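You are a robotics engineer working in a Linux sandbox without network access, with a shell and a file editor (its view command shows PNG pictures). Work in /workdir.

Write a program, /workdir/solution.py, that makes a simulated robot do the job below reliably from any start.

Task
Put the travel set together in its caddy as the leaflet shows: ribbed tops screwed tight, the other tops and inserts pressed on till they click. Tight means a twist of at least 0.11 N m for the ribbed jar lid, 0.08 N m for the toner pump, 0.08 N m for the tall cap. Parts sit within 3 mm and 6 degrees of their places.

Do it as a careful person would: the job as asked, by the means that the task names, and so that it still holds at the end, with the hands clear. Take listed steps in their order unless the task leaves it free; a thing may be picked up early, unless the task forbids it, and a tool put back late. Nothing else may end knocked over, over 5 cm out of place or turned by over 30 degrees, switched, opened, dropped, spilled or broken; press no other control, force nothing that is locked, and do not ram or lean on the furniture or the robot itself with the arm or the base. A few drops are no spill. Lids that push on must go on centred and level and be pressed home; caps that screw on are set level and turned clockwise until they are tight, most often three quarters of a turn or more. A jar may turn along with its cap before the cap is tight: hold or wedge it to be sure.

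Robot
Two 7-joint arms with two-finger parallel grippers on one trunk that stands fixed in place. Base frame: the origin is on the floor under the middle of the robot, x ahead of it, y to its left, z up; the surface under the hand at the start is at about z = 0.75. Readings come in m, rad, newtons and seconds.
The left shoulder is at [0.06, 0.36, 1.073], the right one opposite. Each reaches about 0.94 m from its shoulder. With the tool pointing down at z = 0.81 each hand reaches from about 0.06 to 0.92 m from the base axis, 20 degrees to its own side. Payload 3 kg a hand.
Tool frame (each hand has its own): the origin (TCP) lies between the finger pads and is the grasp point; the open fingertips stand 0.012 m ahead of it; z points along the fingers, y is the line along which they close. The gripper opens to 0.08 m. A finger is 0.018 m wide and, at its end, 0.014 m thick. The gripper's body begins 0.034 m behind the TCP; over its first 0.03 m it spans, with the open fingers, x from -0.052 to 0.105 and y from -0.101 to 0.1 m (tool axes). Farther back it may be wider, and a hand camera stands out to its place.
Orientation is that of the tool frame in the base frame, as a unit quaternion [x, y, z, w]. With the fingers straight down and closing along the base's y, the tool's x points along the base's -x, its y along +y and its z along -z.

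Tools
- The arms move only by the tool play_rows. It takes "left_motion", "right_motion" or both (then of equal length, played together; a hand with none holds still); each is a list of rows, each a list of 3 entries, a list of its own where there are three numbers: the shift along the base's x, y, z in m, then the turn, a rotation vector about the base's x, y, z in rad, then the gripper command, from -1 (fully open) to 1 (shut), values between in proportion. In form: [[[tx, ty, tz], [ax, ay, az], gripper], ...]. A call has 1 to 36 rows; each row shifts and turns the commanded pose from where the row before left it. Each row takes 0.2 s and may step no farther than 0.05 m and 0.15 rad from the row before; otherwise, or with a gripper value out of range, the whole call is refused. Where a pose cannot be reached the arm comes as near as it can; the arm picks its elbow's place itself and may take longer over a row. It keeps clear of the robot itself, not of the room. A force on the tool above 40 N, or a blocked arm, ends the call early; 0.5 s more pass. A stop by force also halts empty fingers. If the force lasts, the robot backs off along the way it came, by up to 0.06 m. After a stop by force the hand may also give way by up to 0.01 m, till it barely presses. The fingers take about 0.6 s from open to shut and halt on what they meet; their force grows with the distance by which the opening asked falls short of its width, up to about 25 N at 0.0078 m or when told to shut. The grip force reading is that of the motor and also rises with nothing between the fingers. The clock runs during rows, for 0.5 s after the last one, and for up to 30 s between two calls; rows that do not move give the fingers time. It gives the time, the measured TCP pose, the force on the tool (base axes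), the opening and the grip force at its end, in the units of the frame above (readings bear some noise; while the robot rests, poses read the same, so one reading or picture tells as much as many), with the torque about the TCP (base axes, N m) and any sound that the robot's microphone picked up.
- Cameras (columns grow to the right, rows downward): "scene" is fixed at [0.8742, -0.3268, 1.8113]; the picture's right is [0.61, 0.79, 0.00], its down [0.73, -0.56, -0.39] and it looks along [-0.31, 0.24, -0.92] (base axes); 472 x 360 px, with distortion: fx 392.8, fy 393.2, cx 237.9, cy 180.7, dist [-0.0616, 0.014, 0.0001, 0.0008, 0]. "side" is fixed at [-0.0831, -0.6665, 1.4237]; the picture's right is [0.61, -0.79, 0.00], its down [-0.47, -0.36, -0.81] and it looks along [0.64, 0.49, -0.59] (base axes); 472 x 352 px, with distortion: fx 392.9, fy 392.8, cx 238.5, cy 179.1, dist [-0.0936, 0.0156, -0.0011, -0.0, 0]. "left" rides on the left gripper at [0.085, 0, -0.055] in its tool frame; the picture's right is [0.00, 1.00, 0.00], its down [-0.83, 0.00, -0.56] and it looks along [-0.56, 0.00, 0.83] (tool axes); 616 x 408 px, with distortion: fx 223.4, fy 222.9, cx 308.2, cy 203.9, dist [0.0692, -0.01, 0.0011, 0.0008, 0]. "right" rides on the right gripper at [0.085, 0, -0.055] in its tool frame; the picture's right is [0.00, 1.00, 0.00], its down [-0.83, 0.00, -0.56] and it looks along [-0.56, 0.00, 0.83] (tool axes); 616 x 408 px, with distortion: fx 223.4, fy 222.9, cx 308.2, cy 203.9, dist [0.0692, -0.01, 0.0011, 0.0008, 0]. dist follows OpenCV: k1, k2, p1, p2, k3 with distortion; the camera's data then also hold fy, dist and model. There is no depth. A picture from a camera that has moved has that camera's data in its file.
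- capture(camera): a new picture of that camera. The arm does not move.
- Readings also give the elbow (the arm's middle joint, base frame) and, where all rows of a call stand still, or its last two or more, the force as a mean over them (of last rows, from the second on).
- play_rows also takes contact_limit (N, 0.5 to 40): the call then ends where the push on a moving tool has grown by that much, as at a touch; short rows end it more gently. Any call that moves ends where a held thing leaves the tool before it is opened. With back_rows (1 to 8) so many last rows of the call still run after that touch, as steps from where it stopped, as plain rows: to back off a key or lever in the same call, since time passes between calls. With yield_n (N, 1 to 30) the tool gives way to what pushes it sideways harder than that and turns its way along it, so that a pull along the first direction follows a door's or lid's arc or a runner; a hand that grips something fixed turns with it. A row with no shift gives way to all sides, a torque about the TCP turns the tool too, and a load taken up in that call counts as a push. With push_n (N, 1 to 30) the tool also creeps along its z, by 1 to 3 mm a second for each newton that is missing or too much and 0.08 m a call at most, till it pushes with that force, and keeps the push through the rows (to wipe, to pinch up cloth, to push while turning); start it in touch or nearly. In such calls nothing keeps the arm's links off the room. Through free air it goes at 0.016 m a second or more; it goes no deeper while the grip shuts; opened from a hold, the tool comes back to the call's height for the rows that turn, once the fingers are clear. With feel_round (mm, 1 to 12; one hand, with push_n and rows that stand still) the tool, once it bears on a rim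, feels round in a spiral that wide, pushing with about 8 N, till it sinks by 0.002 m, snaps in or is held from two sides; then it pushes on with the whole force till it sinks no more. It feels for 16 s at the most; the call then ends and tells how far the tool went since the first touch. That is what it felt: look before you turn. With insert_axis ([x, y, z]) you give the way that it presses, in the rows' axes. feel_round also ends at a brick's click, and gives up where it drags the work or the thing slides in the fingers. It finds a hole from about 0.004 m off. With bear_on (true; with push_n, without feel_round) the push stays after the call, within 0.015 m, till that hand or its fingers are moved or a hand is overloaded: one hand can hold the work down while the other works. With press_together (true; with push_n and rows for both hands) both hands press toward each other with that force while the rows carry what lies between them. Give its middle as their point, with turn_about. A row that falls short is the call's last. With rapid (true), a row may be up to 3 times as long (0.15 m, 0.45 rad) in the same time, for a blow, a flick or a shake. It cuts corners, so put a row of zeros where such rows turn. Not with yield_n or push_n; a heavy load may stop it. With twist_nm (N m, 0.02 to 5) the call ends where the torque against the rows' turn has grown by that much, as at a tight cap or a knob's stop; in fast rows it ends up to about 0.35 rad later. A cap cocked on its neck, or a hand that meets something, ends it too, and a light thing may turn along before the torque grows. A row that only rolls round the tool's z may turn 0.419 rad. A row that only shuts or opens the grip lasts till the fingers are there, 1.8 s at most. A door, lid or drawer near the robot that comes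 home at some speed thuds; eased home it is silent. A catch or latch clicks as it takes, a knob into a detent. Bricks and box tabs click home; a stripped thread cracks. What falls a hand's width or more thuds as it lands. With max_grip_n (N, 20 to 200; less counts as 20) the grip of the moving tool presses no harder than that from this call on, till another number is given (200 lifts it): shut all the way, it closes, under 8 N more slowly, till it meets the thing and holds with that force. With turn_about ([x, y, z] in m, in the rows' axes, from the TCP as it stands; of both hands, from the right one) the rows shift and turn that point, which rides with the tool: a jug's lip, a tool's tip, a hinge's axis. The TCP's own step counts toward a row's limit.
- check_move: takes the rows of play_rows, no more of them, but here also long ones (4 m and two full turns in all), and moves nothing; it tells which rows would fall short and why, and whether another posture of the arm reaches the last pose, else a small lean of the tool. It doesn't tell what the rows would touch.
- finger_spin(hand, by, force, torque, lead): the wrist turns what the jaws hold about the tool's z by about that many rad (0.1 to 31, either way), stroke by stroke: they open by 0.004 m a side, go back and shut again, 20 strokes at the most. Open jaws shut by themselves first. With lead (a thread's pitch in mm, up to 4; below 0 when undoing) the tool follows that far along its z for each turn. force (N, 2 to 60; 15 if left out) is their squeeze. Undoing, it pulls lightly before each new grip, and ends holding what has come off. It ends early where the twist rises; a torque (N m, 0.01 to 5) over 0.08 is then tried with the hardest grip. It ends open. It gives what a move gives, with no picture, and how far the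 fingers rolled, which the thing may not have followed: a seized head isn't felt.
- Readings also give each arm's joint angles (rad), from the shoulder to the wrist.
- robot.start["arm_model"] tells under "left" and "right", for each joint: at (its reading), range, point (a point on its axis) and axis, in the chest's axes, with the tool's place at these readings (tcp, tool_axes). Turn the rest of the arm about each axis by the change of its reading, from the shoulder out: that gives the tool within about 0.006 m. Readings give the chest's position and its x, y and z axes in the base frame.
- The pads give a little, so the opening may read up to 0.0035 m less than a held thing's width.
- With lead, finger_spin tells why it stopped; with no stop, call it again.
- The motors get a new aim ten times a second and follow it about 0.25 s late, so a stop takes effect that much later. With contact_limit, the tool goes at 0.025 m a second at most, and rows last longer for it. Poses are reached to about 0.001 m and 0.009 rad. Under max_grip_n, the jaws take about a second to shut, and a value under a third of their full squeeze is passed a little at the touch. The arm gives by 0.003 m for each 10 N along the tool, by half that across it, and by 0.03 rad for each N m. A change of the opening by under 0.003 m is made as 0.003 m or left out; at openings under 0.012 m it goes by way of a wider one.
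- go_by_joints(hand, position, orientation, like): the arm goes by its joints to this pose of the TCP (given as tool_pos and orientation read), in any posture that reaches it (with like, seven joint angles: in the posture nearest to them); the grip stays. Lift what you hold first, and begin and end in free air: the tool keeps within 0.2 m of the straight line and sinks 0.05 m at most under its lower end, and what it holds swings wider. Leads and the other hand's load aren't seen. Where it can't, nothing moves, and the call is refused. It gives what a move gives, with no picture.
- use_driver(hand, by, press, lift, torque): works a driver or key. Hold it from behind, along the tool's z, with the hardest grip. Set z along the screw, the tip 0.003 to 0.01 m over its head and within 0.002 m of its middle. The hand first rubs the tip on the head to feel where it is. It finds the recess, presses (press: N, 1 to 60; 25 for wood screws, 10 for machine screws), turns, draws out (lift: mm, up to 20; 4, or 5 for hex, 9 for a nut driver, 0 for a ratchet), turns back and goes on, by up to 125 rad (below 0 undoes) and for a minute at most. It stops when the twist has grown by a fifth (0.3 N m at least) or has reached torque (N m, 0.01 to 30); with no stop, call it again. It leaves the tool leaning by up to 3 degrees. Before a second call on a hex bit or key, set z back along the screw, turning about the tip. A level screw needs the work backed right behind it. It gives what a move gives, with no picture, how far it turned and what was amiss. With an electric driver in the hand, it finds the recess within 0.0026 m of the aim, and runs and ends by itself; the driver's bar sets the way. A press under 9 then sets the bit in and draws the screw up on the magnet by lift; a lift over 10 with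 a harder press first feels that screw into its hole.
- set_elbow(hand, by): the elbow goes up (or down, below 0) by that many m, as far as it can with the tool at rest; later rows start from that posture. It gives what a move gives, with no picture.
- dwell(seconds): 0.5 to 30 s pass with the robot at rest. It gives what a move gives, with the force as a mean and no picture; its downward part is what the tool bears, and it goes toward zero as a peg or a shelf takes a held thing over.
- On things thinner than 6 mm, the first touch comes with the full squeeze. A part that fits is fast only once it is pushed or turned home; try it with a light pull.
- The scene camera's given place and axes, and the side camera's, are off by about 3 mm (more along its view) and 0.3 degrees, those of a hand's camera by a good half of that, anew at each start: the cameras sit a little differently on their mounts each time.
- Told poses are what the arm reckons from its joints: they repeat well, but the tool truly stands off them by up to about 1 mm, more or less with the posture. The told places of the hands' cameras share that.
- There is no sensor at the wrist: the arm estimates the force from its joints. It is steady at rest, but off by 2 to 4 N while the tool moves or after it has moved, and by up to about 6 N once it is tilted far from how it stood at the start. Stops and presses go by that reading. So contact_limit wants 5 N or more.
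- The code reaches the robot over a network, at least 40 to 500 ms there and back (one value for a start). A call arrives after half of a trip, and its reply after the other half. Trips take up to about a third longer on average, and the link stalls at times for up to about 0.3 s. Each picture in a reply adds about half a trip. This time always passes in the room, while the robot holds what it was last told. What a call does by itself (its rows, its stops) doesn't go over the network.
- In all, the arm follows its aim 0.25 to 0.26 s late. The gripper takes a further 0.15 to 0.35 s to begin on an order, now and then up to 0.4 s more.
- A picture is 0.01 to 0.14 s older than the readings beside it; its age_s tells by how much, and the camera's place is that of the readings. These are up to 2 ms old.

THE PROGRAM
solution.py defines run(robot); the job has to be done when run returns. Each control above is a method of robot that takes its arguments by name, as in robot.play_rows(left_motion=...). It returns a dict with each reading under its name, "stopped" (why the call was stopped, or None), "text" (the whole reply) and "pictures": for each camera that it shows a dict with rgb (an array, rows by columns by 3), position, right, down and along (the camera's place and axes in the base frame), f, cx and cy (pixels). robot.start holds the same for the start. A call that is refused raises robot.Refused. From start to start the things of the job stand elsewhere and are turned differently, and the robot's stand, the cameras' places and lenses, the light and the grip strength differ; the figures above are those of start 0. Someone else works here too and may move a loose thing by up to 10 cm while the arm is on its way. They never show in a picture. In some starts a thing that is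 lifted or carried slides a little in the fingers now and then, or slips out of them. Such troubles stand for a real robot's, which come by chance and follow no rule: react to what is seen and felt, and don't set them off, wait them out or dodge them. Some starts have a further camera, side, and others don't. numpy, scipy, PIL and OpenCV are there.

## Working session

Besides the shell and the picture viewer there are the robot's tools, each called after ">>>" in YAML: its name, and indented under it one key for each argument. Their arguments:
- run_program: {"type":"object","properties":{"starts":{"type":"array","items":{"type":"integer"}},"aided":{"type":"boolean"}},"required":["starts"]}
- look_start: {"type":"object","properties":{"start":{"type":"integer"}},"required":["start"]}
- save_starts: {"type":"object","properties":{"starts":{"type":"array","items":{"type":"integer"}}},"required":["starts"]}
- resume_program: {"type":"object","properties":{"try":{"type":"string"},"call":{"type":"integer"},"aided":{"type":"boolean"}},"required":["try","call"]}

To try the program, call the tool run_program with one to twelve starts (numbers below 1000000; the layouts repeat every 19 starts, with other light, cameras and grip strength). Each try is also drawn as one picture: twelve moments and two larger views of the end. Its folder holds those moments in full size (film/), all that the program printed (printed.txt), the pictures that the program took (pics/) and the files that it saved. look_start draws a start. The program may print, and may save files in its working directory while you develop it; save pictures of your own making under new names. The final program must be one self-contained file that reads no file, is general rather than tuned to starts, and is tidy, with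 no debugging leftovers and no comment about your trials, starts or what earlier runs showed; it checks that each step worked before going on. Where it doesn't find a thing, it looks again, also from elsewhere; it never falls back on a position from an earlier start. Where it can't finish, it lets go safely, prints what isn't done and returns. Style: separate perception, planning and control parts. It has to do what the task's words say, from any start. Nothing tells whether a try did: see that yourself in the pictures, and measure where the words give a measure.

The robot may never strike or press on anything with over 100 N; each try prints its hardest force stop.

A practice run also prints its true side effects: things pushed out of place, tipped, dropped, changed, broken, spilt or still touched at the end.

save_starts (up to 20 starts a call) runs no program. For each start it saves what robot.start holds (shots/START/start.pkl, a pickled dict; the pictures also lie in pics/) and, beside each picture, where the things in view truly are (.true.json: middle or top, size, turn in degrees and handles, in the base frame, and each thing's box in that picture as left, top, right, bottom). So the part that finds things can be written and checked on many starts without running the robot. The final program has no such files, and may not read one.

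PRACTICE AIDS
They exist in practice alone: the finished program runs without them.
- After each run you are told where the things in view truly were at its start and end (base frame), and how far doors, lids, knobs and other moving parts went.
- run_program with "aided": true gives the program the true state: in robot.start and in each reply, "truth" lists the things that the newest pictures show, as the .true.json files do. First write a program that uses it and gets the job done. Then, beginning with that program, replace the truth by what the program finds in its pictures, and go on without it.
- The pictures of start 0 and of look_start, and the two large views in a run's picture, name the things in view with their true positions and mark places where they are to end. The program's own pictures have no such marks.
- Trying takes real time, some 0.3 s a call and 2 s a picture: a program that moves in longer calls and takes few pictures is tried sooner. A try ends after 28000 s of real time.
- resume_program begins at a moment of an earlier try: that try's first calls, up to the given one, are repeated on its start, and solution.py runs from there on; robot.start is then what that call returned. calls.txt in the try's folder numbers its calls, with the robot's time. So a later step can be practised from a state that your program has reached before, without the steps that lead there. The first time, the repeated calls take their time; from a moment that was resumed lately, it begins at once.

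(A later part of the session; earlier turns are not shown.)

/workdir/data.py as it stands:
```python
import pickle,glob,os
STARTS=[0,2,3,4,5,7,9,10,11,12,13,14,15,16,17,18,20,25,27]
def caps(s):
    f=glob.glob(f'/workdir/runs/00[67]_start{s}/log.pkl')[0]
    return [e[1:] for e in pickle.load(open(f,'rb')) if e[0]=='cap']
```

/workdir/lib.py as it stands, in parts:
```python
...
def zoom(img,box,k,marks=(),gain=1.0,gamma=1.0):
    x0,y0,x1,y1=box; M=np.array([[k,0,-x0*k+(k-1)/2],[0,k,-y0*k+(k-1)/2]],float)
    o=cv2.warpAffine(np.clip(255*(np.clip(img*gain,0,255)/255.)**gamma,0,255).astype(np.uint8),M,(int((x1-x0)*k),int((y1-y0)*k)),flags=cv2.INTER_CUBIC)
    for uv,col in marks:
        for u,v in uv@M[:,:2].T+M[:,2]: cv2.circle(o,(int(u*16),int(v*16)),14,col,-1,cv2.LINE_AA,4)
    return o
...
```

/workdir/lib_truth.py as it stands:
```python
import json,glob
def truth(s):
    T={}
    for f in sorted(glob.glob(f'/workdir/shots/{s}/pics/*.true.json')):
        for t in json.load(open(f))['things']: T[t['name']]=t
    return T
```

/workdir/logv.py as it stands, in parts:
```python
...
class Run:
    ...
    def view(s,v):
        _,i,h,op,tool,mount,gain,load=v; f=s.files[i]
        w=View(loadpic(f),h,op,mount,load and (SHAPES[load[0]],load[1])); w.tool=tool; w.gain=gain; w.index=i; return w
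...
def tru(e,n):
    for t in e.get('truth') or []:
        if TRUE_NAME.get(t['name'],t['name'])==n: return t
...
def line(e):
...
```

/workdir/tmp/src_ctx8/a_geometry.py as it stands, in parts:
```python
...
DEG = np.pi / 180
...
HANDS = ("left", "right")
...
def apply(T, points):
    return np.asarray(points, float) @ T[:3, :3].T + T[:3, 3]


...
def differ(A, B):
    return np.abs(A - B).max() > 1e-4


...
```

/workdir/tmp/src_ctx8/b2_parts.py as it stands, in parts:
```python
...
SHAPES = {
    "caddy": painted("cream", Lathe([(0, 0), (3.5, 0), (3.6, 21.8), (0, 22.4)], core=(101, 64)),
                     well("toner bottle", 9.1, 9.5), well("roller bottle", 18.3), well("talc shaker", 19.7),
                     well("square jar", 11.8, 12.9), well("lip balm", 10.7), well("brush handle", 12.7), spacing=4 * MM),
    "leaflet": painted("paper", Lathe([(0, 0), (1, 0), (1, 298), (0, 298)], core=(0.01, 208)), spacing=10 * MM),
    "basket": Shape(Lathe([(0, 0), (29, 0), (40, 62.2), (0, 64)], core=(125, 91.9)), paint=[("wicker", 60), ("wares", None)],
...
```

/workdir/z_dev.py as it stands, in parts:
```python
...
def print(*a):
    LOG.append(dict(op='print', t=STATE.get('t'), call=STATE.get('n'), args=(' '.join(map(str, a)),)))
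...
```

>>> run_program:
  starts: [0,3,7,11]
  aided: true

```text
start 0: the program ran to its end; ended at 1062 s after 493 calls; force stops 0; side effects: none; picture: runs/031_start0/film.png
truly, at the start (base frame, m): travel caddy middle [0.58, -0.167, 0.762], turned -92.0 degrees; square jar middle [0.566, -0.008, 0.776], turned -147.0 degrees; cream refill middle [0.573, 0.151, 0.779], turned 156.0 degrees; toner bottle middle [0.656, -0.01, 0.798], turned 145.0 degrees; lip balm middle [0.586, 0.09, 0.781], turned -67.0 degrees; roller bottle middle [0.461, 0.131, 0.788], turned -28.0 degrees; roller ball middle [0.608, -0.314, 0.766], turned -21.0 degrees; talc shaker middle [0.531, -0.339, 0.789], turned 40.0 degrees; brush handle middle [0.602, -0.412, 0.783], turned 142.0 degrees; ribbed jar lid middle [0.436, 0.009, 0.767], turned -159.0 degrees; toner pump middle [0.505, 0.216, 0.769], turned 147.0 degrees; pump button middle [0.439, 0.189, 0.763], turned 26.0 degrees; narrow cover middle [0.701, 0.3, 0.762], turned -89.0 degrees; balm cap middle [0.549, 0.272, 0.76], turned 1.0 degrees; ball holder middle [0.474, 0.074, 0.766], turned 3.0 degrees; tall cap middle [0.457, -0.315, 0.772], turned -173.0 degrees
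truly, at the end (base frame, m): travel caddy middle [0.58, -0.168, 0.762], turned -94.0 degrees; square jar middle [0.551, -0.097, 0.776], turned -97.0 degrees; cream refill middle [0.551, -0.097, 0.783], turned 110.0 degrees; toner bottle middle [0.619, -0.102, 0.798], turned 177.0 degrees; lip balm middle [0.546, -0.166, 0.781], turned -71.0 degrees; roller bottle middle [0.614, -0.17, 0.788], turned 125.0 degrees; roller ball middle [0.614, -0.17, 0.833], turned -164.0 degrees; talc shaker middle [0.608, -0.238, 0.789], turned 41.0 degrees; brush handle middle [0.541, -0.234, 0.783], turned 176.0 degrees; ribbed jar lid middle [0.551, -0.097, 0.8], turned 73.0 degrees; toner pump middle [0.619, -0.102, 0.815], turned 14.0 degrees; pump button middle [0.619, -0.102, 0.857], turned 2.0 degrees; narrow cover middle [0.619, -0.102, 0.857], turned -143.0 degrees; balm cap middle [0.546, -0.166, 0.8], turned -123.0 degrees; ball holder middle [0.614, -0.17, 0.823], turned 159.0 degrees; tall cap middle [0.614, -0.17, 0.831], turned -70.0 degrees
t=1062 cpu=66 setbacks=1 The travel set is complete.

start 3: the program ran to its end; ended at 746 s after 353 calls; force stops 0; side effects: none; picture: runs/031_start3/film.png
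truly, at the start (base frame, m): travel caddy middle [0.49, -0.116, 0.762], turned 117.0 degrees; square jar middle [0.484, 0.093, 0.776], turned 155.0 degrees; cream refill middle [0.435, 0.169, 0.779], turned 167.0 degrees; toner bottle middle [0.609, 0.207, 0.798], turned 175.0 degrees; lip balm middle [0.503, 0.194, 0.781], turned -37.0 degrees; roller bottle middle [0.583, 0.15, 0.788], turned -90.0 degrees; roller ball middle [0.46, -0.269, 0.766], turned 12.0 degrees; talc shaker middle [0.577, -0.288, 0.789], turned 24.0 degrees; brush handle middle [0.544, -0.358, 0.783], turned 49.0 degrees; ribbed jar lid middle [0.415, 0.073, 0.767], turned -90.0 degrees; toner pump middle [0.526, 0.269, 0.769], turned 20.0 degrees; pump button middle [0.41, 0.21, 0.763], turned -90.0 degrees; narrow cover middle [0.637, 0.089, 0.764], turned -99.0 degrees; balm cap middle [0.483, 0.286, 0.767], turned 89.0 degrees; ball holder middle [0.563, 0.099, 0.766], turned 82.0 degrees; tall cap middle [0.395, -0.427, 0.774], turned -29.0 degrees
truly, at the end (base frame, m): travel caddy middle [0.491, -0.116, 0.762], turned 117.0 degrees; square jar middle [0.552, -0.161, 0.776], turned 116.0 degrees; cream refill middle [0.552, -0.161, 0.783], turned 145.0 degrees; toner bottle middle [0.613, 0.265, 0.774], turned 176.0 degrees; lip balm middle [0.521, -0.1, 0.781], turned -43.0 degrees; roller bottle middle [0.388, -0.654, 0.767], turned -40.0 degrees; roller ball middle [0.357, -0.691, 0.766], turned 153.0 degrees; talc shaker middle [0.43, -0.07, 0.789], turned 75.0 degrees; brush handle middle [0.491, -0.039, 0.783], turned 117.0 degrees; ribbed jar lid middle [0.552, -0.161, 0.8], turned 153.0 degrees; toner pump middle [0.527, 0.267, 0.769], turned -65.0 degrees; pump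 button middle [0.41, 0.21, 0.763], turned -90.0 degrees; narrow cover middle [0.637, 0.089, 0.764], turned -99.0 degrees; balm cap middle [0.521, -0.1, 0.8], turned 91.0 degrees; ball holder middle [0.366, -0.681, 0.767], turned 139.0 degrees; tall cap middle [0.361, -0.687, 0.767], turned 140.0 degrees
t=746 cpu=65 setbacks=1 Not done: toner bottle, toner pump, pump button, narrow cover.

start 7: the program ran to its end; ended at 1225 s after 536 calls; force stops 0; side effects: none; picture: runs/031_start7/film.png
truly, at the start (base frame, m): travel caddy middle [0.562, -0.118, 0.762], turned -134.0 degrees; square jar middle [0.451, 0.206, 0.776], turned 111.0 degrees; cream refill middle [0.443, 0.138, 0.779], turned -91.0 degrees; toner bottle middle [0.615, 0.064, 0.798], turned -91.0 degrees; lip balm middle [0.539, 0.188, 0.781], turned -157.0 degrees; roller bottle middle [0.646, 0.155, 0.788], turned 8.0 degrees; roller ball middle [0.589, -0.316, 0.766], turned 60.0 degrees; talc shaker middle [0.657, -0.347, 0.789], turned 73.0 degrees; brush handle middle [0.6, -0.371, 0.783], turned 104.0 degrees; ribbed jar lid middle [0.513, 0.061, 0.767], turned 121.0 degrees; toner pump middle [0.65, 0.325, 0.763], turned 85.0 degrees; pump button middle [0.564, 0.226, 0.763], turned 123.0 degrees; narrow cover middle [0.418, 0.304, 0.766], turned -66.0 degrees; balm cap middle [0.506, 0.281, 0.767], turned 59.0 degrees; ball holder middle [0.559, 0.134, 0.766], turned 168.0 degrees; tall cap middle [0.523, -0.375, 0.774], turned 39.0 degrees
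truly, at the end (base frame, m): travel caddy middle [0.563, -0.118, 0.762], turned -134.0 degrees; square jar middle [0.587, -0.046, 0.776], turned 46.0 degrees; cream refill middle [0.587, -0.046, 0.783], turned -120.0 degrees; toner bottle middle [0.635, -0.094, 0.798], turned -134.0 degrees; lip balm middle [0.54, -0.095, 0.781], turned -175.0 degrees; roller bottle middle [0.588, -0.142, 0.788], turned -109.0 degrees; roller ball middle [0.588, -0.142, 0.833], turned 39.0 degrees; talc shaker middle [0.541, -0.19, 0.789], turned 77.0 degrees; brush handle middle [0.492, -0.143, 0.783], turned 128.0 degrees; ribbed jar lid middle [0.587, -0.046, 0.8], turned 56.0 degrees; toner pump middle [0.635, -0.094, 0.815], turned 137.0 degrees; pump button middle [0.635, -0.094, 0.857], turned 70.0 degrees; narrow cover middle [0.635, -0.094, 0.857], turned 125.0 degrees; balm cap middle [0.54, -0.095, 0.8], turned 62.0 degrees; ball holder middle [0.588, -0.142, 0.823], turned 30.0 degrees; tall cap middle [0.588, -0.142, 0.831], turned 29.0 degrees
t=1225 cpu=77 setbacks=2 The travel set is complete.

start 11: the program ran to its end; ended at 895 s after 495 calls; force stops 0; side effects: none; picture: runs/031_start11/film.png
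truly, at the start (base frame, m): travel caddy middle [0.582, -0.078, 0.762], turned -90.0 degrees; square jar middle [0.535, 0.075, 0.776], turned -62.0 degrees; cream refill middle [0.634, 0.096, 0.779], turned 66.0 degrees; toner bottle middle [0.483, 0.245, 0.798], turned 11.0 degrees; lip balm middle [0.562, 0.161, 0.781], turned 164.0 degrees; roller bottle middle [0.657, 0.185, 0.788], turned -125.0 degrees; roller ball middle [0.625, -0.344, 0.766], turned -118.0 degrees; talc shaker middle [0.645, -0.275, 0.789], turned -117.0 degrees; brush handle middle [0.572, -0.199, 0.775], turned -44.0 degrees; ribbed jar lid middle [0.465, 0.123, 0.767], turned -90.0 degrees; toner pump middle [0.641, 0.343, 0.769], turned 79.0 degrees; pump button middle [0.585, 0.196, 0.763], turned 178.0 degrees; narrow cover middle [0.562, 0.313, 0.768], turned 128.0 degrees; balm cap middle [0.508, 0.371, 0.76], turned -176.0 degrees; ball holder middle [0.566, 0.254, 0.766], turned 170.0 degrees; tall cap middle [0.446, -0.329, 0.774], turned -87.0 degrees
truly, at the end (base frame, m): travel caddy middle [0.581, -0.08, 0.762], turned -92.0 degrees; square jar middle [0.549, -0.011, 0.776], turned -94.0 degrees; cream refill middle [0.549, -0.011, 0.783], turned 41.0 degrees; toner bottle middle [0.618, -0.012, 0.798], turned -3.0 degrees; lip balm middle [0.547, -0.078, 0.781], turned 111.0 degrees; roller bottle middle [0.614, -0.081, 0.788], turned 100.0 degrees; roller ball middle [0.614, -0.081, 0.833], turned -144.0 degrees; talc shaker middle [0.614, -0.149, 0.789], turned -97.0 degrees; brush handle middle [0.545, -0.146, 0.783], turned -169.0 degrees; ribbed jar lid middle [0.549, -0.011, 0.8], turned 134.0 degrees; toner pump middle [0.618, -0.012, 0.815], turned -164.0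 degrees; pump button middle [0.618, -0.012, 0.857], turned -167.0 degrees; narrow cover middle [0.618, -0.012, 0.857], turned 121.0 degrees; balm cap middle [0.547, -0.078, 0.8], turned -45.0 degrees; ball holder middle [0.614, -0.081, 0.823], turned 46.0 degrees; tall cap middle [0.614, -0.081, 0.831], turned 176.0 degrees
t=895 cpu=95 setbacks=1 The travel set is complete.
```

```bash
cd /workdir && python logv.py 31_3 | cut -c1-200 | tail -75
```

```text
163 t341 insert ['right', 'seat']  (12s)
167 t346 grip_seen jar lid d=[0. 0. 0.] rot 0.0
167 t346 follow_socket jar lid True caddy [ 1.3  1.1 -0.2] e=[ 0.8  0.3 -1.1] tilt  square jar [ 1.4  0.8 -0.1] e=[ 0.8 -0.6  0.1] tilt 
168 t348 feel_in short 0.0 tol 2.0 calls 1
169 t353 screw_on ['right', 'jar lid'] True (50s)
190 t402 square_up ['right', 'jar lid']  (10s)
191 t402 follow_socket jar lid True caddy [ 0.5 -0.3  0.1] e=[ 0.3  0.1 -1.1] tilt  square jar [-0.7 -0.8 -0.1] e=[ 0.1 -0.4 -0. ] tilt 
197 t412 follow_socket jar lid True caddy [ 0.1 -0.   0.4] e=[ 0.4  0.1 -0.6] tilt  square jar [0.2 0.2 0.3] e=[ 0.3 -0.2  0.2] tilt 
197 t412 next_move talc shaker -> talc shaker right lean 0 w38 seat cpu 0
201 t417 confirm talc shaker True: e=[ 0.3 -0.9 -0.4] tilt 0/0 -> e=[ 0.5 -0.  -0.5] tilt 0/0
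204 t425 insert ['right', 'seat']  (12s)
208 t430 grip_seen talc shaker d=[0. 0. 0.] rot 0.0
208 t430 follow_socket talc shaker True caddy [-0.4 -0.1 -0.2] e=[ 0.   0.  -0.8] tilt 
209 t432 feel_in short 0.4 tol 5.7 calls 1
213 t439 measure_seated talc shaker e=[ 0.5 -0.7 -0.4] tilt 0/0
213 t439 follow_socket talc shaker True caddy [-0.3 -0.  -0. ] e=[-0.2 -0.  -0.8] tilt 
213 t439 next_move roller bottle -> roller bottle left lean 0 w34 seat cpu 1
218 t453 confirm roller bottle True: e=[-0.1 -0.8  0. ] tilt 0/0 -> e=[-0.6 -0.6  0.3] tilt 0/0
221 t461 insert ['left', 'seat']  (12s)
225 t467 grip_seen roller bottle d=[0. 0. 0.] rot 0.0
225 t467 follow_socket roller bottle True caddy [-1.3 -0.3 -0.5] e=[-1.5 -0.3 -1.4] tilt 
226 t469 feel_in short 0.4 tol 5.7 calls 1
231 t477 measure_seated roller bottle e=[-1.  -0.4  0. ] tilt 0/0
231 t477 follow_socket roller bottle True caddy [ 0.2 -0.1  0.4] e=[-1.3 -0.4 -1. ] tilt 
231 t477 next_move toner bottle -> toner bottle left lean 0 w35 seat cpu 1
235 t484 confirm toner bottle True: e=[-0.3 -0.6 -0.4] tilt 0/0 -> e=[-0.5 -0.6 -0.3] tilt 0/0
238 t492 insert ['left', 'seat']  ERR Slip('the toner bottle slipped out of the fingers') (2s)
238 t492 find_socket ['left', 'seat']  ERR Slip('the toner bottle slipped out of the fingers') (2s)
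239 t494 print Setback: the toner bottle slipped out of the fingers.
239 t494 search ['toner bottle']  (8s)
245 t502 find_parts toner bottle e=[-1.2 -0.8 -0.4] tilt 90/90
245 t502 next_move toner bottle -> None cpu 6
245 t502 next_move sifter -> sifter right lean 0 w32 seat cpu 0
250 t523 confirm sifter True: p=[ 573. -412.  763.] tilt 0 -> p=[ 573. -411.  764.] tilt 0
253 t530 insert ['right', 'seat']  (11s)
257 t536 grip_seen sifter d=[0. 0. 0.] rot 0.0
257 t536 follow_socket sifter True caddy [1.2 0.2 0. ] e=[-0.1 -0.2 -1. ] tilt  talc shaker [ 1.2  0.9 -0.1] e=[ 0.3 -0.6 -0.6] tilt 
258 t538 feel_in short -1.0 tol 1.6 calls 1
259 t540 click_on ['right', 'sifter'] True (5s)
262 t545 next_move ball holder -> ball holder left lean 0 w26 seat cpu 1
267 t559 confirm ball holder True: e=[-0.2 -0.8 -0.3] tilt 0/0 -> e=[-0.7 -0.6 -0.3] tilt 0/0
270 t566 insert ['left', 'seat']  (10s)
274 t571 grip_seen ball holder d=[0. 0. 0.] rot 0.0
274 t571 follow_socket ball holder True caddy [-1.3 -0.3 -0.3] e=[-1.4 -0.4 -1.3] tilt  roller bottle [-1.1 -0.5 -0.4] e=[-1.2 -0.6 -0.3] tilt 
275 t573 feel_in short 0.7 tol 1.1 calls 1
276 t575 click_on ['left', 'ball holder'] True (7s)
280 t582 next_move talc cap -> talc cap right lean 0 w37 seat cpu 0
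285 t595 confirm talc cap True: p=[ 495. -432.  766.] tilt 0 -> p=[ 495. -431.  767.] tilt 0
285 t595 orient ['talc cap']  (0s)
288 t602 insert ['right', 'seat']  (14s)
292 t609 grip_seen talc cap d=[0. 0. 0.] rot 0.0
292 t609 follow_socket talc cap True caddy [1.4 0.7 0.2] e=[ 0.   0.2 -1.1] tilt  talc shaker [ 1.1 -0.1  0.7] e=[ 0.  -0.2 -0.2] tilt 
293 t611 feel_in short 0.7 tol 2.0 calls 1
294 t616 click_on ['right', 'talc cap'] True (5s)
297 t620 next_move roller ball -> roller ball right lean 0 w20 seat cpu 0
301 t625 confirm roller ball True: e=[ 0.4 -0.5 -0.4] tilt 0/0 -> e=[ 0.   0.6 -0.5] tilt 0/0
304 t631 insert ['right', 'seat']  (11s)
308 t638 grip_seen roller ball d=[0. 0. 0.] rot 0.0
308 t638 follow_socket roller ball True caddy [-0.1 -0.   0.2] e=[-0.1  0.2 -1. ] tilt  roller bottle [-0.8 -0.2  0.8] e=[ 0.4 -0.1  0.7] tilt 
309 t640 feel_in short -0.1 tol 1.6 calls 1
313 t645 measure_seated roller ball e=[-0.1  0.  -0.4] tilt 0/3
313 t645 follow_socket roller ball True caddy [0.1 0.1 0.1] e=[-0.   0.3 -0.8] tilt  roller bottle [ 0.3  0.2 -0.4] e=[0.7 0.1 0.3] tilt 0/0
313 t645 next_move tall cap -> tall cap right lean 0 w34 seat cpu 0
317 t651 confirm tall cap True: e=[ 0.5 -1.1 -0.1] tilt 0/0 -> e=[-0.2 -0.4  0.6] tilt 0/0
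317 t651 orient ['tall cap']  (0s)
320 t658 insert ['right', 'seat']  (12s)
324 t664 grip_seen tall cap d=[0. 0. 0.] rot 0.0
324 t664 follow_socket tall cap True caddy [ 0.2 -0.2 -0.3] e=[ 0.2  0.1 -1.1] tilt  roller bottle [ 0.1 -0.1 -0.1] e=[0.7 0.  0.2] tilt 0/0
325 t666 feel_in short 0.3 tol 2.0 calls 1
326 t670 screw_on ['right', 'tall cap'] False (62s)
350 t733 measure_seated tall cap e=[  2.4   2.7 -46. ] tilt 4/4
350 t733 follow_socket tall cap True caddy [-0.2 -0.4  0. ] e=[ 0.  -0.3 -1.1] tilt  roller bottle [-0.4 -0.3 -0.2] e=[  0.3   0.7 -46. ] ti
350 t733 next_move toner bottle -> None cpu 4
350 t733 next_move toner bottle -> None cpu 4
353 t746 print Not done: toner bottle, toner pump, pump button, narrow cover.
```

View /workdir/runs/031_start3/film.png

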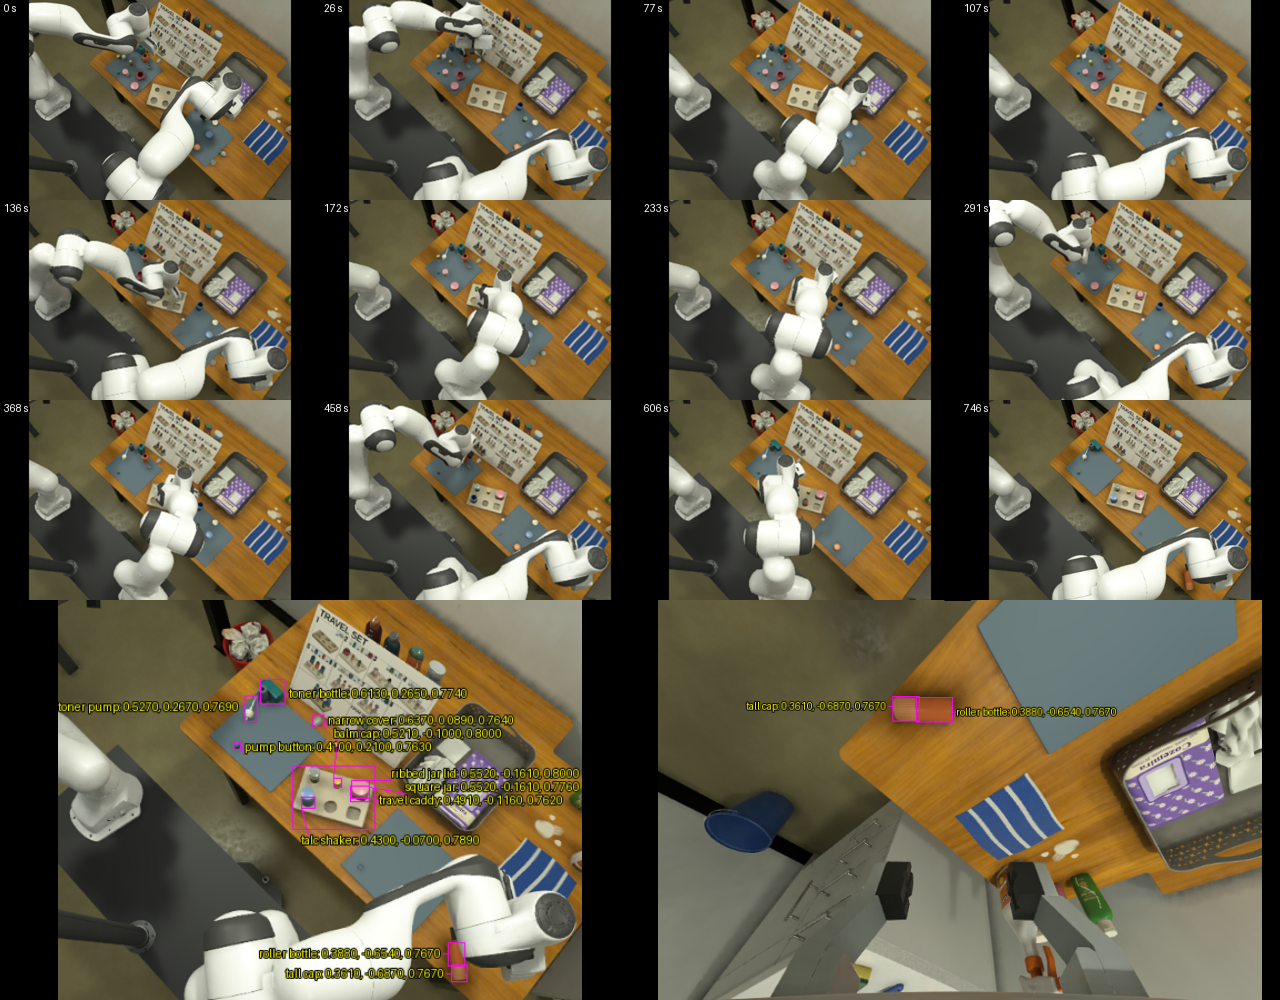

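```bash
cd /workdir && python logv.py 31_3 324 353 c | cut -c1-220; echo; python logv.py 31_3 168 197 c | cut -c1-200
```

```text
0 t0 survey [] True (51s)
      324 capture
324 t664 grip_seen tall cap d=[0. 0. 0.] rot 0.0
324 t664 follow_socket tall cap True caddy [ 0.2 -0.2 -0.3] e=[ 0.2  0.1 -1.1] tilt  roller bottle [ 0.1 -0.1 -0.1] e=[0.7 0.  0.2] tilt 0/0
      325 t666 play r n3 d=[  0.2   0.  -15. ] -> [ 460.6 -130.5  877.5] yaw 72 lean 0.2 F=[-2  0  0] Mz -0.15 w34.0 g43  
325 t666 feel_in short 0.3 tol 2.0 calls 1
      326 t670 play r n15 d=[  0.1   0.  -35.6] conta=7-> [ 460.9 -130.4  845.1] yaw 72 lean 0.2 F=[-2 -1  1] Mz 0.01 w34.0 g43 stopped in row 15 (right hand): the forc 
326 t670 screw_on ['right', 'tall cap'] False (62s)
      327 t675 play r n18 d=[ 0.  -1.2  0. ] push_=7 twist=0.3-> [ 460.9 -131.2  843.7] yaw -68 lean 0.2 F=[-2  0  7] Mz -0.10 w34.0 g43  
      328 t676 play r n1 d=[0. 0. 3.] -> [ 460.8 -131.2  843.9] yaw -68 lean 0.0 F=[-1  0  1] Mz -0.08 w34.0 g43  
      329 t678 play r n2 d=[0. 0. 0.] -> [ 460.1 -132.   843.9] yaw -68 lean 0.2 F=[-1 -1  0] Mz -0.03 w44.0 g0  
      330 t686 play r n36 d=[-0.6  0.2  0. ] -> [ 460.  -131.8  844. ] yaw -143 lean 0.2 F=[-1 -1  1] Mz -0.18 w44.0 g0  
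      331 t687 play r n3 d=[ 0.5  0.5 -0.6] conta=8-> [ 460.  -131.6  843.2] yaw -143 lean 0.2 F=[ 0 -1  1] Mz 0.02 w44.0 g0  
      332 t689 play r n2 d=[0. 0. 0.] -> [ 459.9 -131.5  843.3] yaw -143 lean 0.2 F=[ 0 -1  2] Mz 0.02 w34.5 g43  
      333 t697 play r n35 d=[ 0.4 -0.   0. ] push_=7 twist=0.3-> [ 461.3 -131.1  840.8] yaw -58 lean 0.4 F=[-1  0  7] Mz 0.00 w34.5 g43  
      334 t698 play r n1 d=[0.  0.  2.8] -> [ 460.6 -131.3  840.9] yaw -58 lean 0.3 F=[ 0 -2  3] Mz -0.16 w34.5 g43  
      335 t699 play r n2 d=[0. 0. 0.] -> [ 460.4 -131.3  839.9] yaw -58 lean 0.4 F=[ 0 -1  1] Mz -0.03 w43.5 g0  
      336 t704 play r n20 d=[-0.1  0.5  0. ] -> [ 460.6 -131.9  840.3] yaw 97 lean 0.3 F=[-1  0  1] Mz -0.11 w43.5 g0  
      337 t705 play r n1 d=[0.  0.1 0.5] conta=8-> [ 460.6 -131.8  840.3] yaw 97 lean 0.3 F=[-1  0  1] Mz -0.10 w43.5 g0  
      338 t707 play r n2 d=[0. 0. 0.] -> [ 460.2 -131.4  840.3] yaw 97 lean 0.3 F=[ 0 -2  1] Mz -0.05 w34.5 g43  
      339 t712 play r n18 d=[-0.2  0.3  0. ] push_=16-> [ 461.4 -130.3  839.7] yaw -3 lean 0.2 F=[-3 -2 15] Mz -0.14 w34.5 g43  
      340 t715 play r n12 d=[0.2 0.2 0. ] push_=16-> [ 461.5 -131.1  839.5] yaw -68 lean 0.4 F=[-4 -4 17] Mz -0.05 w34.5 g43  
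      341 t716 play r n1 d=[0.  0.  6.9] -> [ 460.6 -131.4  839.9] yaw -68 lean 0.3 F=[-1 -1  0] Mz -0.14 w34.5 g43  
      342 t717 play r n2 d=[0. 0. 0.] -> [ 460.7 -131.4  839.9] yaw -68 lean 0.3 F=[-2 -1  0] Mz -0.14 w43.5 g0  
      343 t721 play r n15 d=[ 0.  -0.1  0. ] -> [ 460.7 -131.3  840.2] yaw 52 lean 0.3 F=[ 0 -1 -1] Mz -0.15 w43.5 g0  
      344 t722 play r n1 d=[0.  0.1 0.8] conta=8-> [ 460.7 -131.3  840.2] yaw 51 lean 0.4 F=[ 0 -1 -1] Mz -0.14 w43.5 g0  
      345 t724 play r n2 d=[0. 0. 0.] -> [ 461.1 -131.4  841. ] yaw 51 lean 0.3 F=[ 0 -1  0] Mz -0.16 w34.0 g43  
      346 t729 play r n18 d=[-0.1  0.1  0. ] push_=16-> [ 461.  -131.3  840.6] yaw -48 lean 0.3 F=[-3 -5 16] Mz -0.07 w34.0 g43  
      347 t730 play r n1 d=[0.  0.  6.5] -> [ 460.4 -131.3  840.8] yaw -49 lean 0.1 F=[1 0 1] Mz -0.09 w34.0 g43  
      348 t731 play r n2 d=[0. 0. 0.] -> [ 460.2 -131.4  840.7] yaw -49 lean 0.1 F=[1 0 0] Mz -0.10 w44.0 g0  
      349 t733 play r n2 d=[-0.   0.1 45. ] -> [ 460.2 -131.9  885.3] yaw -49 lean 0.1 F=[-1  0 -1] Mz -0.09 w44.0 g0  
      350 capture
350 t733 measure_seated tall cap e=[  2.4   2.7 -46. ] tilt 4/4
350 t733 follow_socket tall cap True caddy [-0.2 -0.4  0. ] e=[ 0.  -0.3 -1.1] tilt  roller bottle [-0.4 -0.3 -0.2] e=[  0.3   0.7 -46. ] ti
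350 t733 next_move toner bottle -> None cpu 4
350 t733 next_move toner bottle -> None cpu 4
      351 t742 play r n2 d=[ 0.   0.  54.4] -> [ 460.5 -131.4  940.1] yaw -49 lean 0.1 F=[ 0  0 -1] Mz -0.04 w44.0 g0  
      352 t745 go_b r n0 d= -> [ 419.7 -620.4 1099.8] yaw -40 lean 0.3 F=[0 0 0] Mz -0.11 w44.0 g0  
      353 t746 play r n1 d=[0.3 0.4 0.2] -> [ 420.8 -619.4 1099.7] yaw -40 lean 0.4 F=[-1  0  0] Mz -0.18 w44.0 g0  thud
353 t746 print Not done: toner bottle, toner pump, pump button, narrow cover.

0 t0 survey [] True (51s)
      168 t348 play r n3 d=[  1.3   0.8 -15. ] -> [ 552.8 -160.4  829.5] yaw 72 lean 0.1 F=[ 0 -1  2] Mz 0.03 w46.7 g43  
168 t348 feel_in short 0.0 tol 2.0 calls 1
      169 t353 play r n16 d=[ -0.   -0.1 -22.6] conta=7-> [ 552.7 -160.5  809.9] yaw 72 lean 0.1 F=[ 0 -2  1] Mz 0.07 w46.7 g43 stopped in row 16 (right hand): the forc 
169 t353 screw_on ['right', 'jar lid'] True (50s)
      170 t358 play r n20 d=[ 0.2 -0.2  0. ] push_=7 twist=0.3-> [ 552.9 -161.   808.3] yaw -83 lean 0.3 F=[-2 -2  7] Mz -0.06 w46.7 g43  
      171 t359 play r n1 d=[0.  0.  2.8] -> [ 552.9 -161.   808.4] yaw -83 lean 0.3 F=[-1 -1  2] Mz -0.05 w46.7 g43  
      172 t360 play r n2 d=[0. 0. 0.] -> [ 553.5 -160.5  808.5] yaw -83 lean 0.1 F=[-1 -1  1] Mz -0.01 w56.8 g0  
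      173 t368 play r n36 d=[-0.3  0.   0. ] -> [ 553.  -160.2  808.9] yaw -161 lean 0.2 F=[-1 -2  0] Mz -0.08 w56.8 g0  
      174 t369 play r n1 d=[ 0. -0.  0.] -> [ 553.5 -160.8  808.9] yaw -153 lean 0.3 F=[ 0 -1  0] Mz -0.01 w56.8 g0  
      175 t370 play r n1 d=[-0.1  0.2  0.8] conta=8-> [ 552.8 -159.8  810. ] yaw -153 lean 0.3 F=[-1 -2  0] Mz -0.01 w56.8 g0  
      176 t372 play r n2 d=[0. 0. 0.] -> [ 553.1 -160.2  809.5] yaw -153 lean 0.2 F=[-1 -2  0] Mz 0.00 w47.0 g42  
      177 t380 play r n33 d=[-0.3 -0.3  0. ] push_=7 twist=0.3-> [ 552.8 -160.2  807.2] yaw -53 lean 0.3 F=[-2 -2  5] Mz 0.03 w47.0 g42  
      178 t381 play r n1 d=[0.  0.  2.8] -> [ 552.8 -160.2  807.3] yaw -53 lean 0.3 F=[ 0 -1  1] Mz 0.03 w47.0 g43  
      179 t382 play r n2 d=[0. 0. 0.] -> [ 552.8 -160.2  807.3] yaw -53 lean 0.3 F=[ 0 -1  0] Mz 0.03 w57.0 g0  
      180 t387 play r n20 d=[ 0.3 -0.3  0. ] -> [ 552.9 -160.4  808. ] yaw 102 lean 0.3 F=[ 0 -2  2] Mz -0.06 w57.0 g0  
      181 t388 play r n3 d=[-0.1  0.  -0.1] conta=8-> [ 552.7 -160.4  808. ] yaw 102 lean 0.1 F=[ 0 -1  1] Mz -0.07 w57.0 g0  
      182 t390 play r n2 d=[0. 0. 0.] -> [ 552.7 -160.4  808. ] yaw 102 lean 0.1 F=[ 0 -1  1] Mz -0.11 w47.0 g43  
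      183 t392 play r n2 d=[0. 0. 0.] push_=12-> [ 553.1 -160.3  807.7] yaw 92 lean 0.2 F=[-6 -5 15] Mz -0.01 w47.3 g27  
      184 t393 play r n2 d=[0. 0. 0.] push_=12-> [ 553.1 -160.3  807.6] yaw 82 lean 0.1 F=[-4 -3 13] Mz 0.04 w47.3 g26  
      185 t394 play r n2 d=[ 0. -0.  0.] push_=12-> [ 553.1 -160.2  807.6] yaw 72 lean 0.1 F=[-4 -2 13] Mz 0.22 w47.3 g26  
      186 t395 play r n2 d=[ 0. -0.  0.] push_=12-> [ 552.6 -160.   807.5] yaw 63 lean 0.1 F=[-6 -3 12] Mz 0.08 w47.5 g27  
      187 t397 play r n2 d=[ 0. -0.  0.] push_=12-> [ 553.2 -159.6  806.3] yaw 53 lean 0.3 F=[ 0 -1  8] Mz 0.40 w47.3 g24  
      188 t399 play r n1 d=[0.  0.  4.8] -> [ 552.1 -160.6  807.7] yaw 53 lean 0.3 F=[ 0 -1 -1] Mz -0.09 w47.3 g25  
      189 t401 play r n2 d=[0. 0. 0.] -> [ 552.7 -160.   807.2] yaw 52 lean 0.3 F=[ 0 -1  0] Mz -0.11 w57.3 g0  
      190 t402 play r n2 d=[-0.1  0.  45. ] -> [ 552.8 -160.2  851.9] yaw 52 lean 0.3 F=[ 0  0 -1] Mz -0.09 w57.3 g0  
190 t402 square_up ['right', 'jar lid']  (10s)
      191 capture
191 t402 follow_socket jar lid True caddy [ 0.5 -0.3  0.1] e=[ 0.3  0.1 -1.1] tilt  square jar [-0.7 -0.8 -0.1] e=[ 0.1 -0.4 -0. ] tilt 
      192 t406 play r n4 d=[ -0.5  -0.9 -44.9] conta=8-> [ 551.7 -161.   807.5] yaw 52 lean 0.3 F=[ 0 -1  2] Mz 0.00 w57.3 g0  
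      193 t408 play r n2 d=[0. 0. 0.] -> [ 551.9 -161.3  807.6] yaw 52 lean 0.2 F=[-1 -1  0] Mz -0.01 w47.0 g43  
      194 t410 play r n3 d=[-0. -0.  0.] -> [ 552.  -161.3  807.6] yaw 56 lean 0.2 F=[ 0 -1  1] Mz -0.12 w47.0 g43  
      195 t411 play r n2 d=[0. 0. 0.] -> [ 552.  -161.3  807.6] yaw 56 lean 0.2 F=[ 0 -1  2] Mz -0.05 w57.0 g0  
      196 t412 play r n2 d=[-0.  -0.1 45. ] -> [ 552.4 -161.   852. ] yaw 56 lean 0.2 F=[-1 -1 -2] Mz -0.09 w57.0 g0  
      197 capture
197 t412 follow_socket jar lid True caddy [ 0.1 -0.   0.4] e=[ 0.4  0.1 -0.6] tilt  square jar [0.2 0.2 0.3] e=[ 0.3 -0.2  0.2] tilt 
197 t412 next_move talc shaker -> talc shaker right lean 0 w38 seat cpu 0
```

```bash
cd /workdir && cat lib.py | sed -n 1,60p; python - <<'EOF'
from logv import *
R=Run('31_3'); print(R.files[350]); 
for e in R.log:
    if e['op']=='call' and e.get('call') in (348,349,350,351,352,353): print(e['call'], e['reply'].get('text','')[:600].replace('\n',' | ')); print()
e=[e for e in R.log if e['op']=='measure_seated'][-1]
for n in ('tall cap','roller bottle'): print(tru(e,n))
EOF
```

```text
import sys,glob,json,pickle,time
def use(*names):
    g=sys._getframe(1).f_globals
    for n in names:
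        f=glob.glob(f'/workdir/src/{n}*.py')[0]; exec(compile(open(f).read(),f,'exec'),g)
import numpy as np, cv2
np.set_printoptions(linewidth=200,suppress=True,precision=2)
from data import *
from lib_truth import truth
from dev import save,sheet
def loadpic(path):
    p=json.load(open(path[:-4]+'.json')); p['rgb']=cv2.imread(path)[...,::-1].copy(); return p
def zoom(img,box,k,marks=(),gain=1.0,gamma=1.0):
    x0,y0,x1,y1=box; M=np.array([[k,0,-x0*k+(k-1)/2],[0,k,-y0*k+(k-1)/2]],float)
    o=cv2.warpAffine(np.clip(255*(np.clip(img*gain,0,255)/255.)**gamma,0,255).astype(np.uint8),M,(int((x1-x0)*k),int((y1-y0)*k)),flags=cv2.INTER_CUBIC)
    for uv,col in marks:
        for u,v in uv@M[:,:2].T+M[:,2]: cv2.circle(o,(int(u*16),int(v*16)),14,col,-1,cv2.LINE_AA,4)
    return o
def truth_pose(t,S):
    import numpy as np
    T=np.eye(4); T[:3,3]=t['centre']; T[2,3]-=S.height/2
    a=np.radians(t.get('yaw',0) or 0); T[:2,:2]=[[np.cos(a),-np.sin(a)],[np.sin(a),np.cos(a)]]
    return T
def crop(v,P,half,size=300,marks=(),gain=1.0,gamma=0.8):
    c=v.project(np.array(P)); r=half*223/((np.array(P)-v.eye)@v.camera[:3,2])
    im=zoom(v.image,(c[0]-r,c[1]-r,c[0]+r+1,c[1]+r+1),size/2/r,marks,gain,gamma)
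    return im[:size,:size]
TRUE_NAME={'ribbed jar lid':'jar lid','travel caddy':'caddy'}
def truths(s):
    return {TRUE_NAME.get(n,n):t for n,t in truth(s%19).items()}
_views={}
def views(s,g,tags=('over','survey','calib')):
    if s not in _views:
        C=caps(s); out=[]
        for h in g['HANDS']:
            V=[g['View'](p,h,0.08) for hh,tag,o,p in C if hh==h and o[h+'_width']>0.07 and tag!='calib']
            M,sup=g['find_mount'](V)
            out+=[(tag,g['View'](p,h,o[h+'_width'],M)) for hh,tag,o,p in C if hh==h]
        _views[s]=out
    return [v for tag,v in _views[s] if tag in tags]
/workdir/runs/031_start3/pics/396_right.png
348 time_s: 731.4 | left_tool_pos: [0.419, 0.6195, 1.0999] | left_orientation: [-0.342, 0.94, 0.0, -0.001] | left_wrist_force: [-0.3, -1.1, -0.4] | left_mean force: [-0.28, -1.1, -0.23] | left_torque: [0.03, -0.05, 0.12] | left_width: 0.0352 | left_grasp_force: 0.0 | left_joint angles: [-0.012, -0.401, -0.557, 2.349, -0.229, 1.15, 0.26] | left_elbow: [0.0002, 0.4032, 1.3909] | right_tool_pos: [0.4602, -0.1314, 0.8407] | right_orientation: [0.411, 0.912, 0.0, 0.001] | right_wrist_force: [0.7, 0.0, 0.2] | right_mean force: [0.7, 0.03, 0.43] | right_torque: [-0.04, 0.15, -0.1] | right_width: 0.044 | right_grasp_force: 0.0 | right_joi

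349 time_s: 732.6 | left_tool_pos: [0.4191, 0.6197, 1.0998] | left_orientation: [-0.342, 0.94, 0.0, -0.001] | left_wrist_force: [-0.1, -0.9, 0.7] | left_torque: [0.03, -0.08, 0.15] | left_width: 0.0352 | left_grasp_force: 0.0 | left_joint angles: [-0.012, -0.401, -0.557, 2.349, -0.229, 1.15, 0.26] | left_elbow: [0.001, 0.403, 1.3908] | right_tool_pos: [0.4602, -0.1319, 0.8853] | right_orientation: [0.411, 0.912, 0.0, 0.001] | right_wrist_force: [-0.6, 0.2, -1.1] | right_torque: [-0.06, 0.06, -0.09] | right_width: 0.044 | right_grasp_force: 0.2 | right_joint angles: [0.738, 0.08, -0.215, 2.532, 0.031, 0.529, 1.342] | right_elbow:

350 taken

351 time_s: 742.3 | left_tool_pos: [0.4191, 0.6196, 1.0998] | left_orientation: [-0.342, 0.94, 0.0, -0.001] | left_wrist_force: [0.6, -1.2, -0.2] | left_torque: [0.08, 0.0, 0.14] | left_width: 0.0352 | left_grasp_force: 0.1 | left_joint angles: [-0.012, -0.401, -0.557, 2.349, -0.229, 1.15, 0.26] | left_elbow: [0.001, 0.403, 1.3908] | right_tool_pos: [0.4605, -0.1314, 0.9401] | right_orientation: [0.411, 0.912, 0.0, 0.001] | right_wrist_force: [-0.4, -0.1, -0.6] | right_torque: [0.08, 0.15, -0.04] | right_width: 0.044 | right_grasp_force: 0.1 | right_joint angles: [0.731, -0.052, -0.213, 2.51, -0.019, 0.681, 1.381] | right_elbow:

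352 time_s: 745.3 | left_tool_pos: [0.4189, 0.6195, 1.0999] | left_orientation: [-0.342, 0.94, 0.0, -0.001] | left_wrist_force: [-0.4, -0.4, -0.2] | left_torque: [0.04, -0.1, 0.21] | left_width: 0.0352 | left_grasp_force: 0.0 | left_joint angles: [-0.012, -0.401, -0.557, 2.349, -0.229, 1.15, 0.26] | left_elbow: [0.001, 0.403, 1.3908] | right_tool_pos: [0.4197, -0.6204, 1.0998] | right_orientation: [0.343, 0.939, 0.002, 0.001] | right_wrist_force: [0.2, 0.3, -0.2] | right_torque: [0.24, 0.11, -0.11] | right_width: 0.044 | right_grasp_force: 0.0 | right_joint angles: [-0.485, -0.337, -0.131, 2.353, -0.044, 1.124, 0.11] | right_elb

353 time_s: 746.3 | left_tool_pos: [0.419, 0.6195, 1.0999] | left_orientation: [-0.342, 0.94, 0.0, -0.001] | left_wrist_force: [-0.7, -0.2, -0.9] | left_torque: [-0.01, -0.14, 0.21] | left_width: 0.0352 | left_grasp_force: 0.1 | left_joint angles: [-0.012, -0.401, -0.557, 2.349, -0.229, 1.15, 0.26] | left_elbow: [0.0, 0.4029, 1.3909] | right_tool_pos: [0.4208, -0.6194, 1.0997] | right_orientation: [0.34, 0.941, -0.003, -0.002] | right_wrist_force: [-0.9, 0.2, 0.2] | right_torque: [0.02, 0.09, -0.18] | right_width: 0.044 | right_grasp_force: 0.0 | right_joint angles: [-0.483, -0.335, -0.127, 2.349, -0.052, 1.127, 0.113] | right_e

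{'name': 'tall cap', 'centre': [0.457, -0.134, 0.876], 'size': [0.035, 0.035, 0.037], 'yaw': 57.0, 'tilt': 4, 'foot_top_z': [0.856, 0.896]}
{'name': 'roller bottle', 'centre': [0.46, -0.132, 0.834], 'size': [0.035, 0.035, 0.065], 'yaw': 9.0, 'tilt': 4, 'foot_top_z': [0.8, 0.868]}
```

```bash
cd /workdir && python - <<'EOF'
from logv import *
ims=[]
for r in ('31_3','31_0'):
    R=Run(r); e=[e for e in R.log if e['op']=='measure_seated' and e['args'][0]=='tall cap'][0]
    v=R.view(e['args'][1][0]); ims.append(zoom(v.image,(188,120,428,360),2.5,gamma=0.8))
cv2.imwrite('tmp/a.png',np.hstack(ims)[...,::-1])
EOF
```

```text
(no output)
```

View /workdir/tmp/a.png

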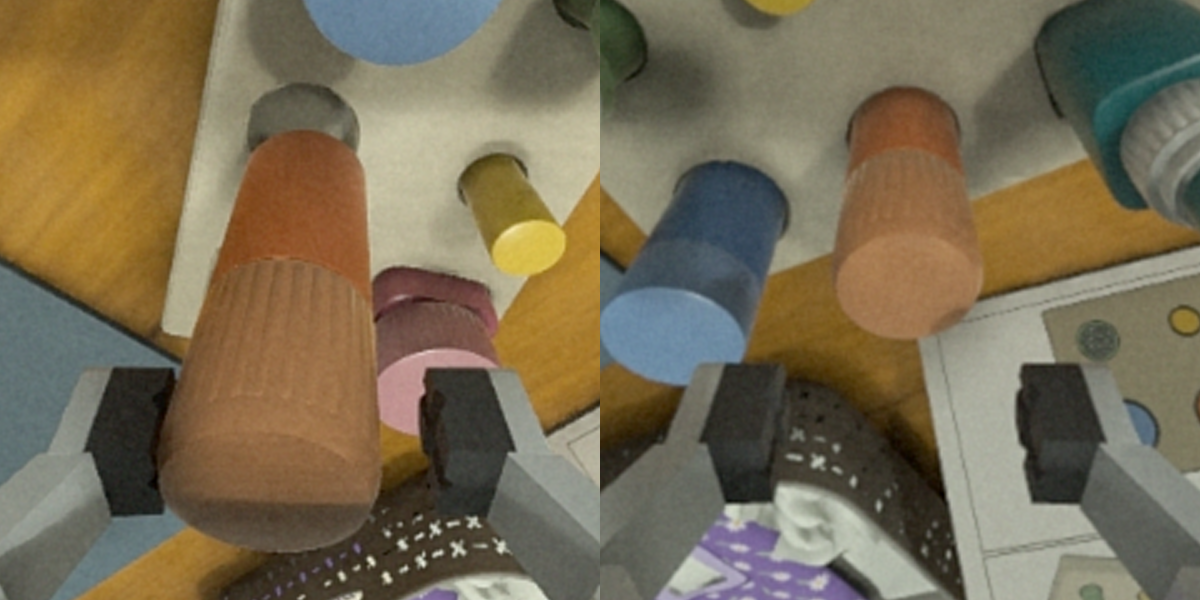

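```bash
cd /workdir && cat > summ.py <<'EOF'
from logv import *
def summary(r):
    R=Run(r); out=[]
    for e in R.log:
        op,a,res=e['op'],e.get('args'),e.get('result')
        if op=='call':
            o=e.get('reply')
            if o is None: out.append('REFUSED '+e['name'])
            elif o.get('heard') not in (None,'','snap') : out.append('%d heard %s'%(e['call'],o['heard']))
            elif o.get('stopped') and not any(k in e['k'] for k in ('contact_limit','twist_nm')): out.append('%d STOP %s'%(e['call'],o['stopped'][:70]))
        elif op=='print' and 'complete' not in a[0]: out.append('%s %s'%(e['call'],a[0] if 'CRASH' in a[0] else a[0][:90]))
        elif op=='feel_in' and (e['call1']-e['call']>2 or (res is not None and abs(res)>0.0018)): out.append('%d feel %s short %s x%d'%(e['call'],name,res and round(res*1000,1),e['call1']-e['call']))
        elif op=='next_move':
            if res: name=res[1]
            if res is None or res[6]!='seat' or res[1]!=a[0]: out.append('%d plan %s: %s'%(e['call'],a[0],res and '%s %s w%.0f'%(res[1] if res[1]!=a[0] else '',res[6],res[5]*1000)))
        elif op=='grip_seen' and differ(res,a[1]): out.append(line(e))
        elif op=='click_on' and (not res or e['call1']-e['call']>6): out.append('%d click %s %s x%d'%(e['call'],a[1],res,e['call1']-e['call']))
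        elif op=='screw_on':
            t=-sum(x[1][2] for c in R.log if c['op']=='call' and e['call']<c.get('call',0)<=e['call1'] and 'push_n' in c['k'] for k,v in c['k'].items() if 'motion' in k for x in v)/DEG
            out.append('screw %s %s %.0f'%(a[1].split()[1],bool(res),t))
        elif op=='follow_socket' and not res: out.append('%d unseen socket %s'%(e['call'],a[0]))
        elif op in('search','put_aside','nudge'): out.append('%d %s %s'%(e['call'],op,a))
        elif op=='find_parts':
            l=line(e).split('find_parts')[1].strip()
            if l: out.append('%d found %s'%(e['call'],l))
        elif op in('confirm','measure_seated'):
            T,t=e['after'].get(a[0]),tru(e,a[0])
            if T is None or (t and np.abs(apply(T,SHAPES[a[0]].middle)-t['centre']).max()>0.0022): out.append(line(e))
    g=max(max(e['reply'].get(h+'_grasp_force',0) for h in HANDS) for e in R.log if 'reply' in e)
    print('==',r,'grip %.0f:'%g,' | '.join(out))
if __name__=='__main__':
    for a in sys.argv[1:]:
        for r in ([a] if '_' in a else ['%s_%s'%(a,d.split('start')[-1]) for d in sorted(glob.glob('runs/%03d_start*'%int(a)))]): summary(r)
EOF
python summ.py 31
```

```text
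== 31_0 grip 26: 111 feel cream refill short -2.1 x1 | 120 Setback: the wide cover is not quite where it seemed to be. | 132 feel wide cover short -3.4 x1 | 139 plan balm cap:  floor w20 | 146 plan balm cap:  floor w20 | screw lid True 475 | 305 plan toner pump:  stand w27 | screw pump True 635 | 429 feel pump button short -2.2 x1 | 446 feel tall cap short 1.9 x1 | screw cap False 660
== 31_11 grip 45: 27 plan brush handle:  floor w23 | 97 t182 confirm brush head False: p=[ 596. -434.  768.] tilt 0 -> none | 97 Setback: the brush head has been moved. | 97 search ('brush head',) | 103 found brush head p=[ 502. -451.  768.] tilt 0 | 149 feel wide cover short -2.7 x1 | 150 click wide cover True x8 | 158 plan balm cap:  floor w20 | 165 plan balm cap:  floor w20 | screw lid True 475 | 324 plan toner pump:  stand w27 | screw pump True 585 | 451 feel tall cap short 0.4 x3 | screw cap False 600
== 31_3 grip 44: 128 feel wide cover short -2.3 x1 | 129 click wide cover True x8 | screw lid True 465 | 239 STOP stopped in row 5 (left hand): the held thing left the tool; the comman | 239 Setback: the toner bottle slipped out of the fingers. | 239 search ('toner bottle',) | 245 found toner bottle e=[-1.2 -0.8 -0.4] tilt 90/90 | 245 plan toner bottle: None | screw cap False 680 | 350 t733 measure_seated tall cap e=[  2.4   2.7 -46. ] tilt 4/4 | 350 plan toner bottle: None | 350 plan toner bottle: None | 353 heard thud | 353 Not done: toner bottle, toner pump, pump button, narrow cover.
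== 31_7 grip 30: 37 STOP stopped in row 4 (right hand): the held thing left the tool; the comma | 37 Setback: the brush handle slipped out of the fingers. | 37 search ('brush handle',) | 43 found brush handle e=[ 0.1  0.8 -0.2] tilt 90/90 | 43 plan brush handle:  floor w54 | 56 plan brush handle:  floor w23 | 164 feel wide cover short -2.7 x1 | 165 click wide cover True x8 | screw lid True 465 | 296 feel sifter short -2.4 x1 | 319 plan toner pump:  floor w3 | 332 plan toner pump:  stand w27 | screw pump True 565 | 396 plan talc cap:  floor w37 | 457 feel pump button short -2.0 x1 | screw cap False 690 | 510 t1168 confirm narrow cover False: e=[-77.3  -8.9   4.6] tilt 16/0 -> none | 510 Setback: the narrow cover has been moved. | 510 search ('narrow cover',) | 516 found narrow cover e=[ 0.1 -0.2  0.4] tilt 0/0
```

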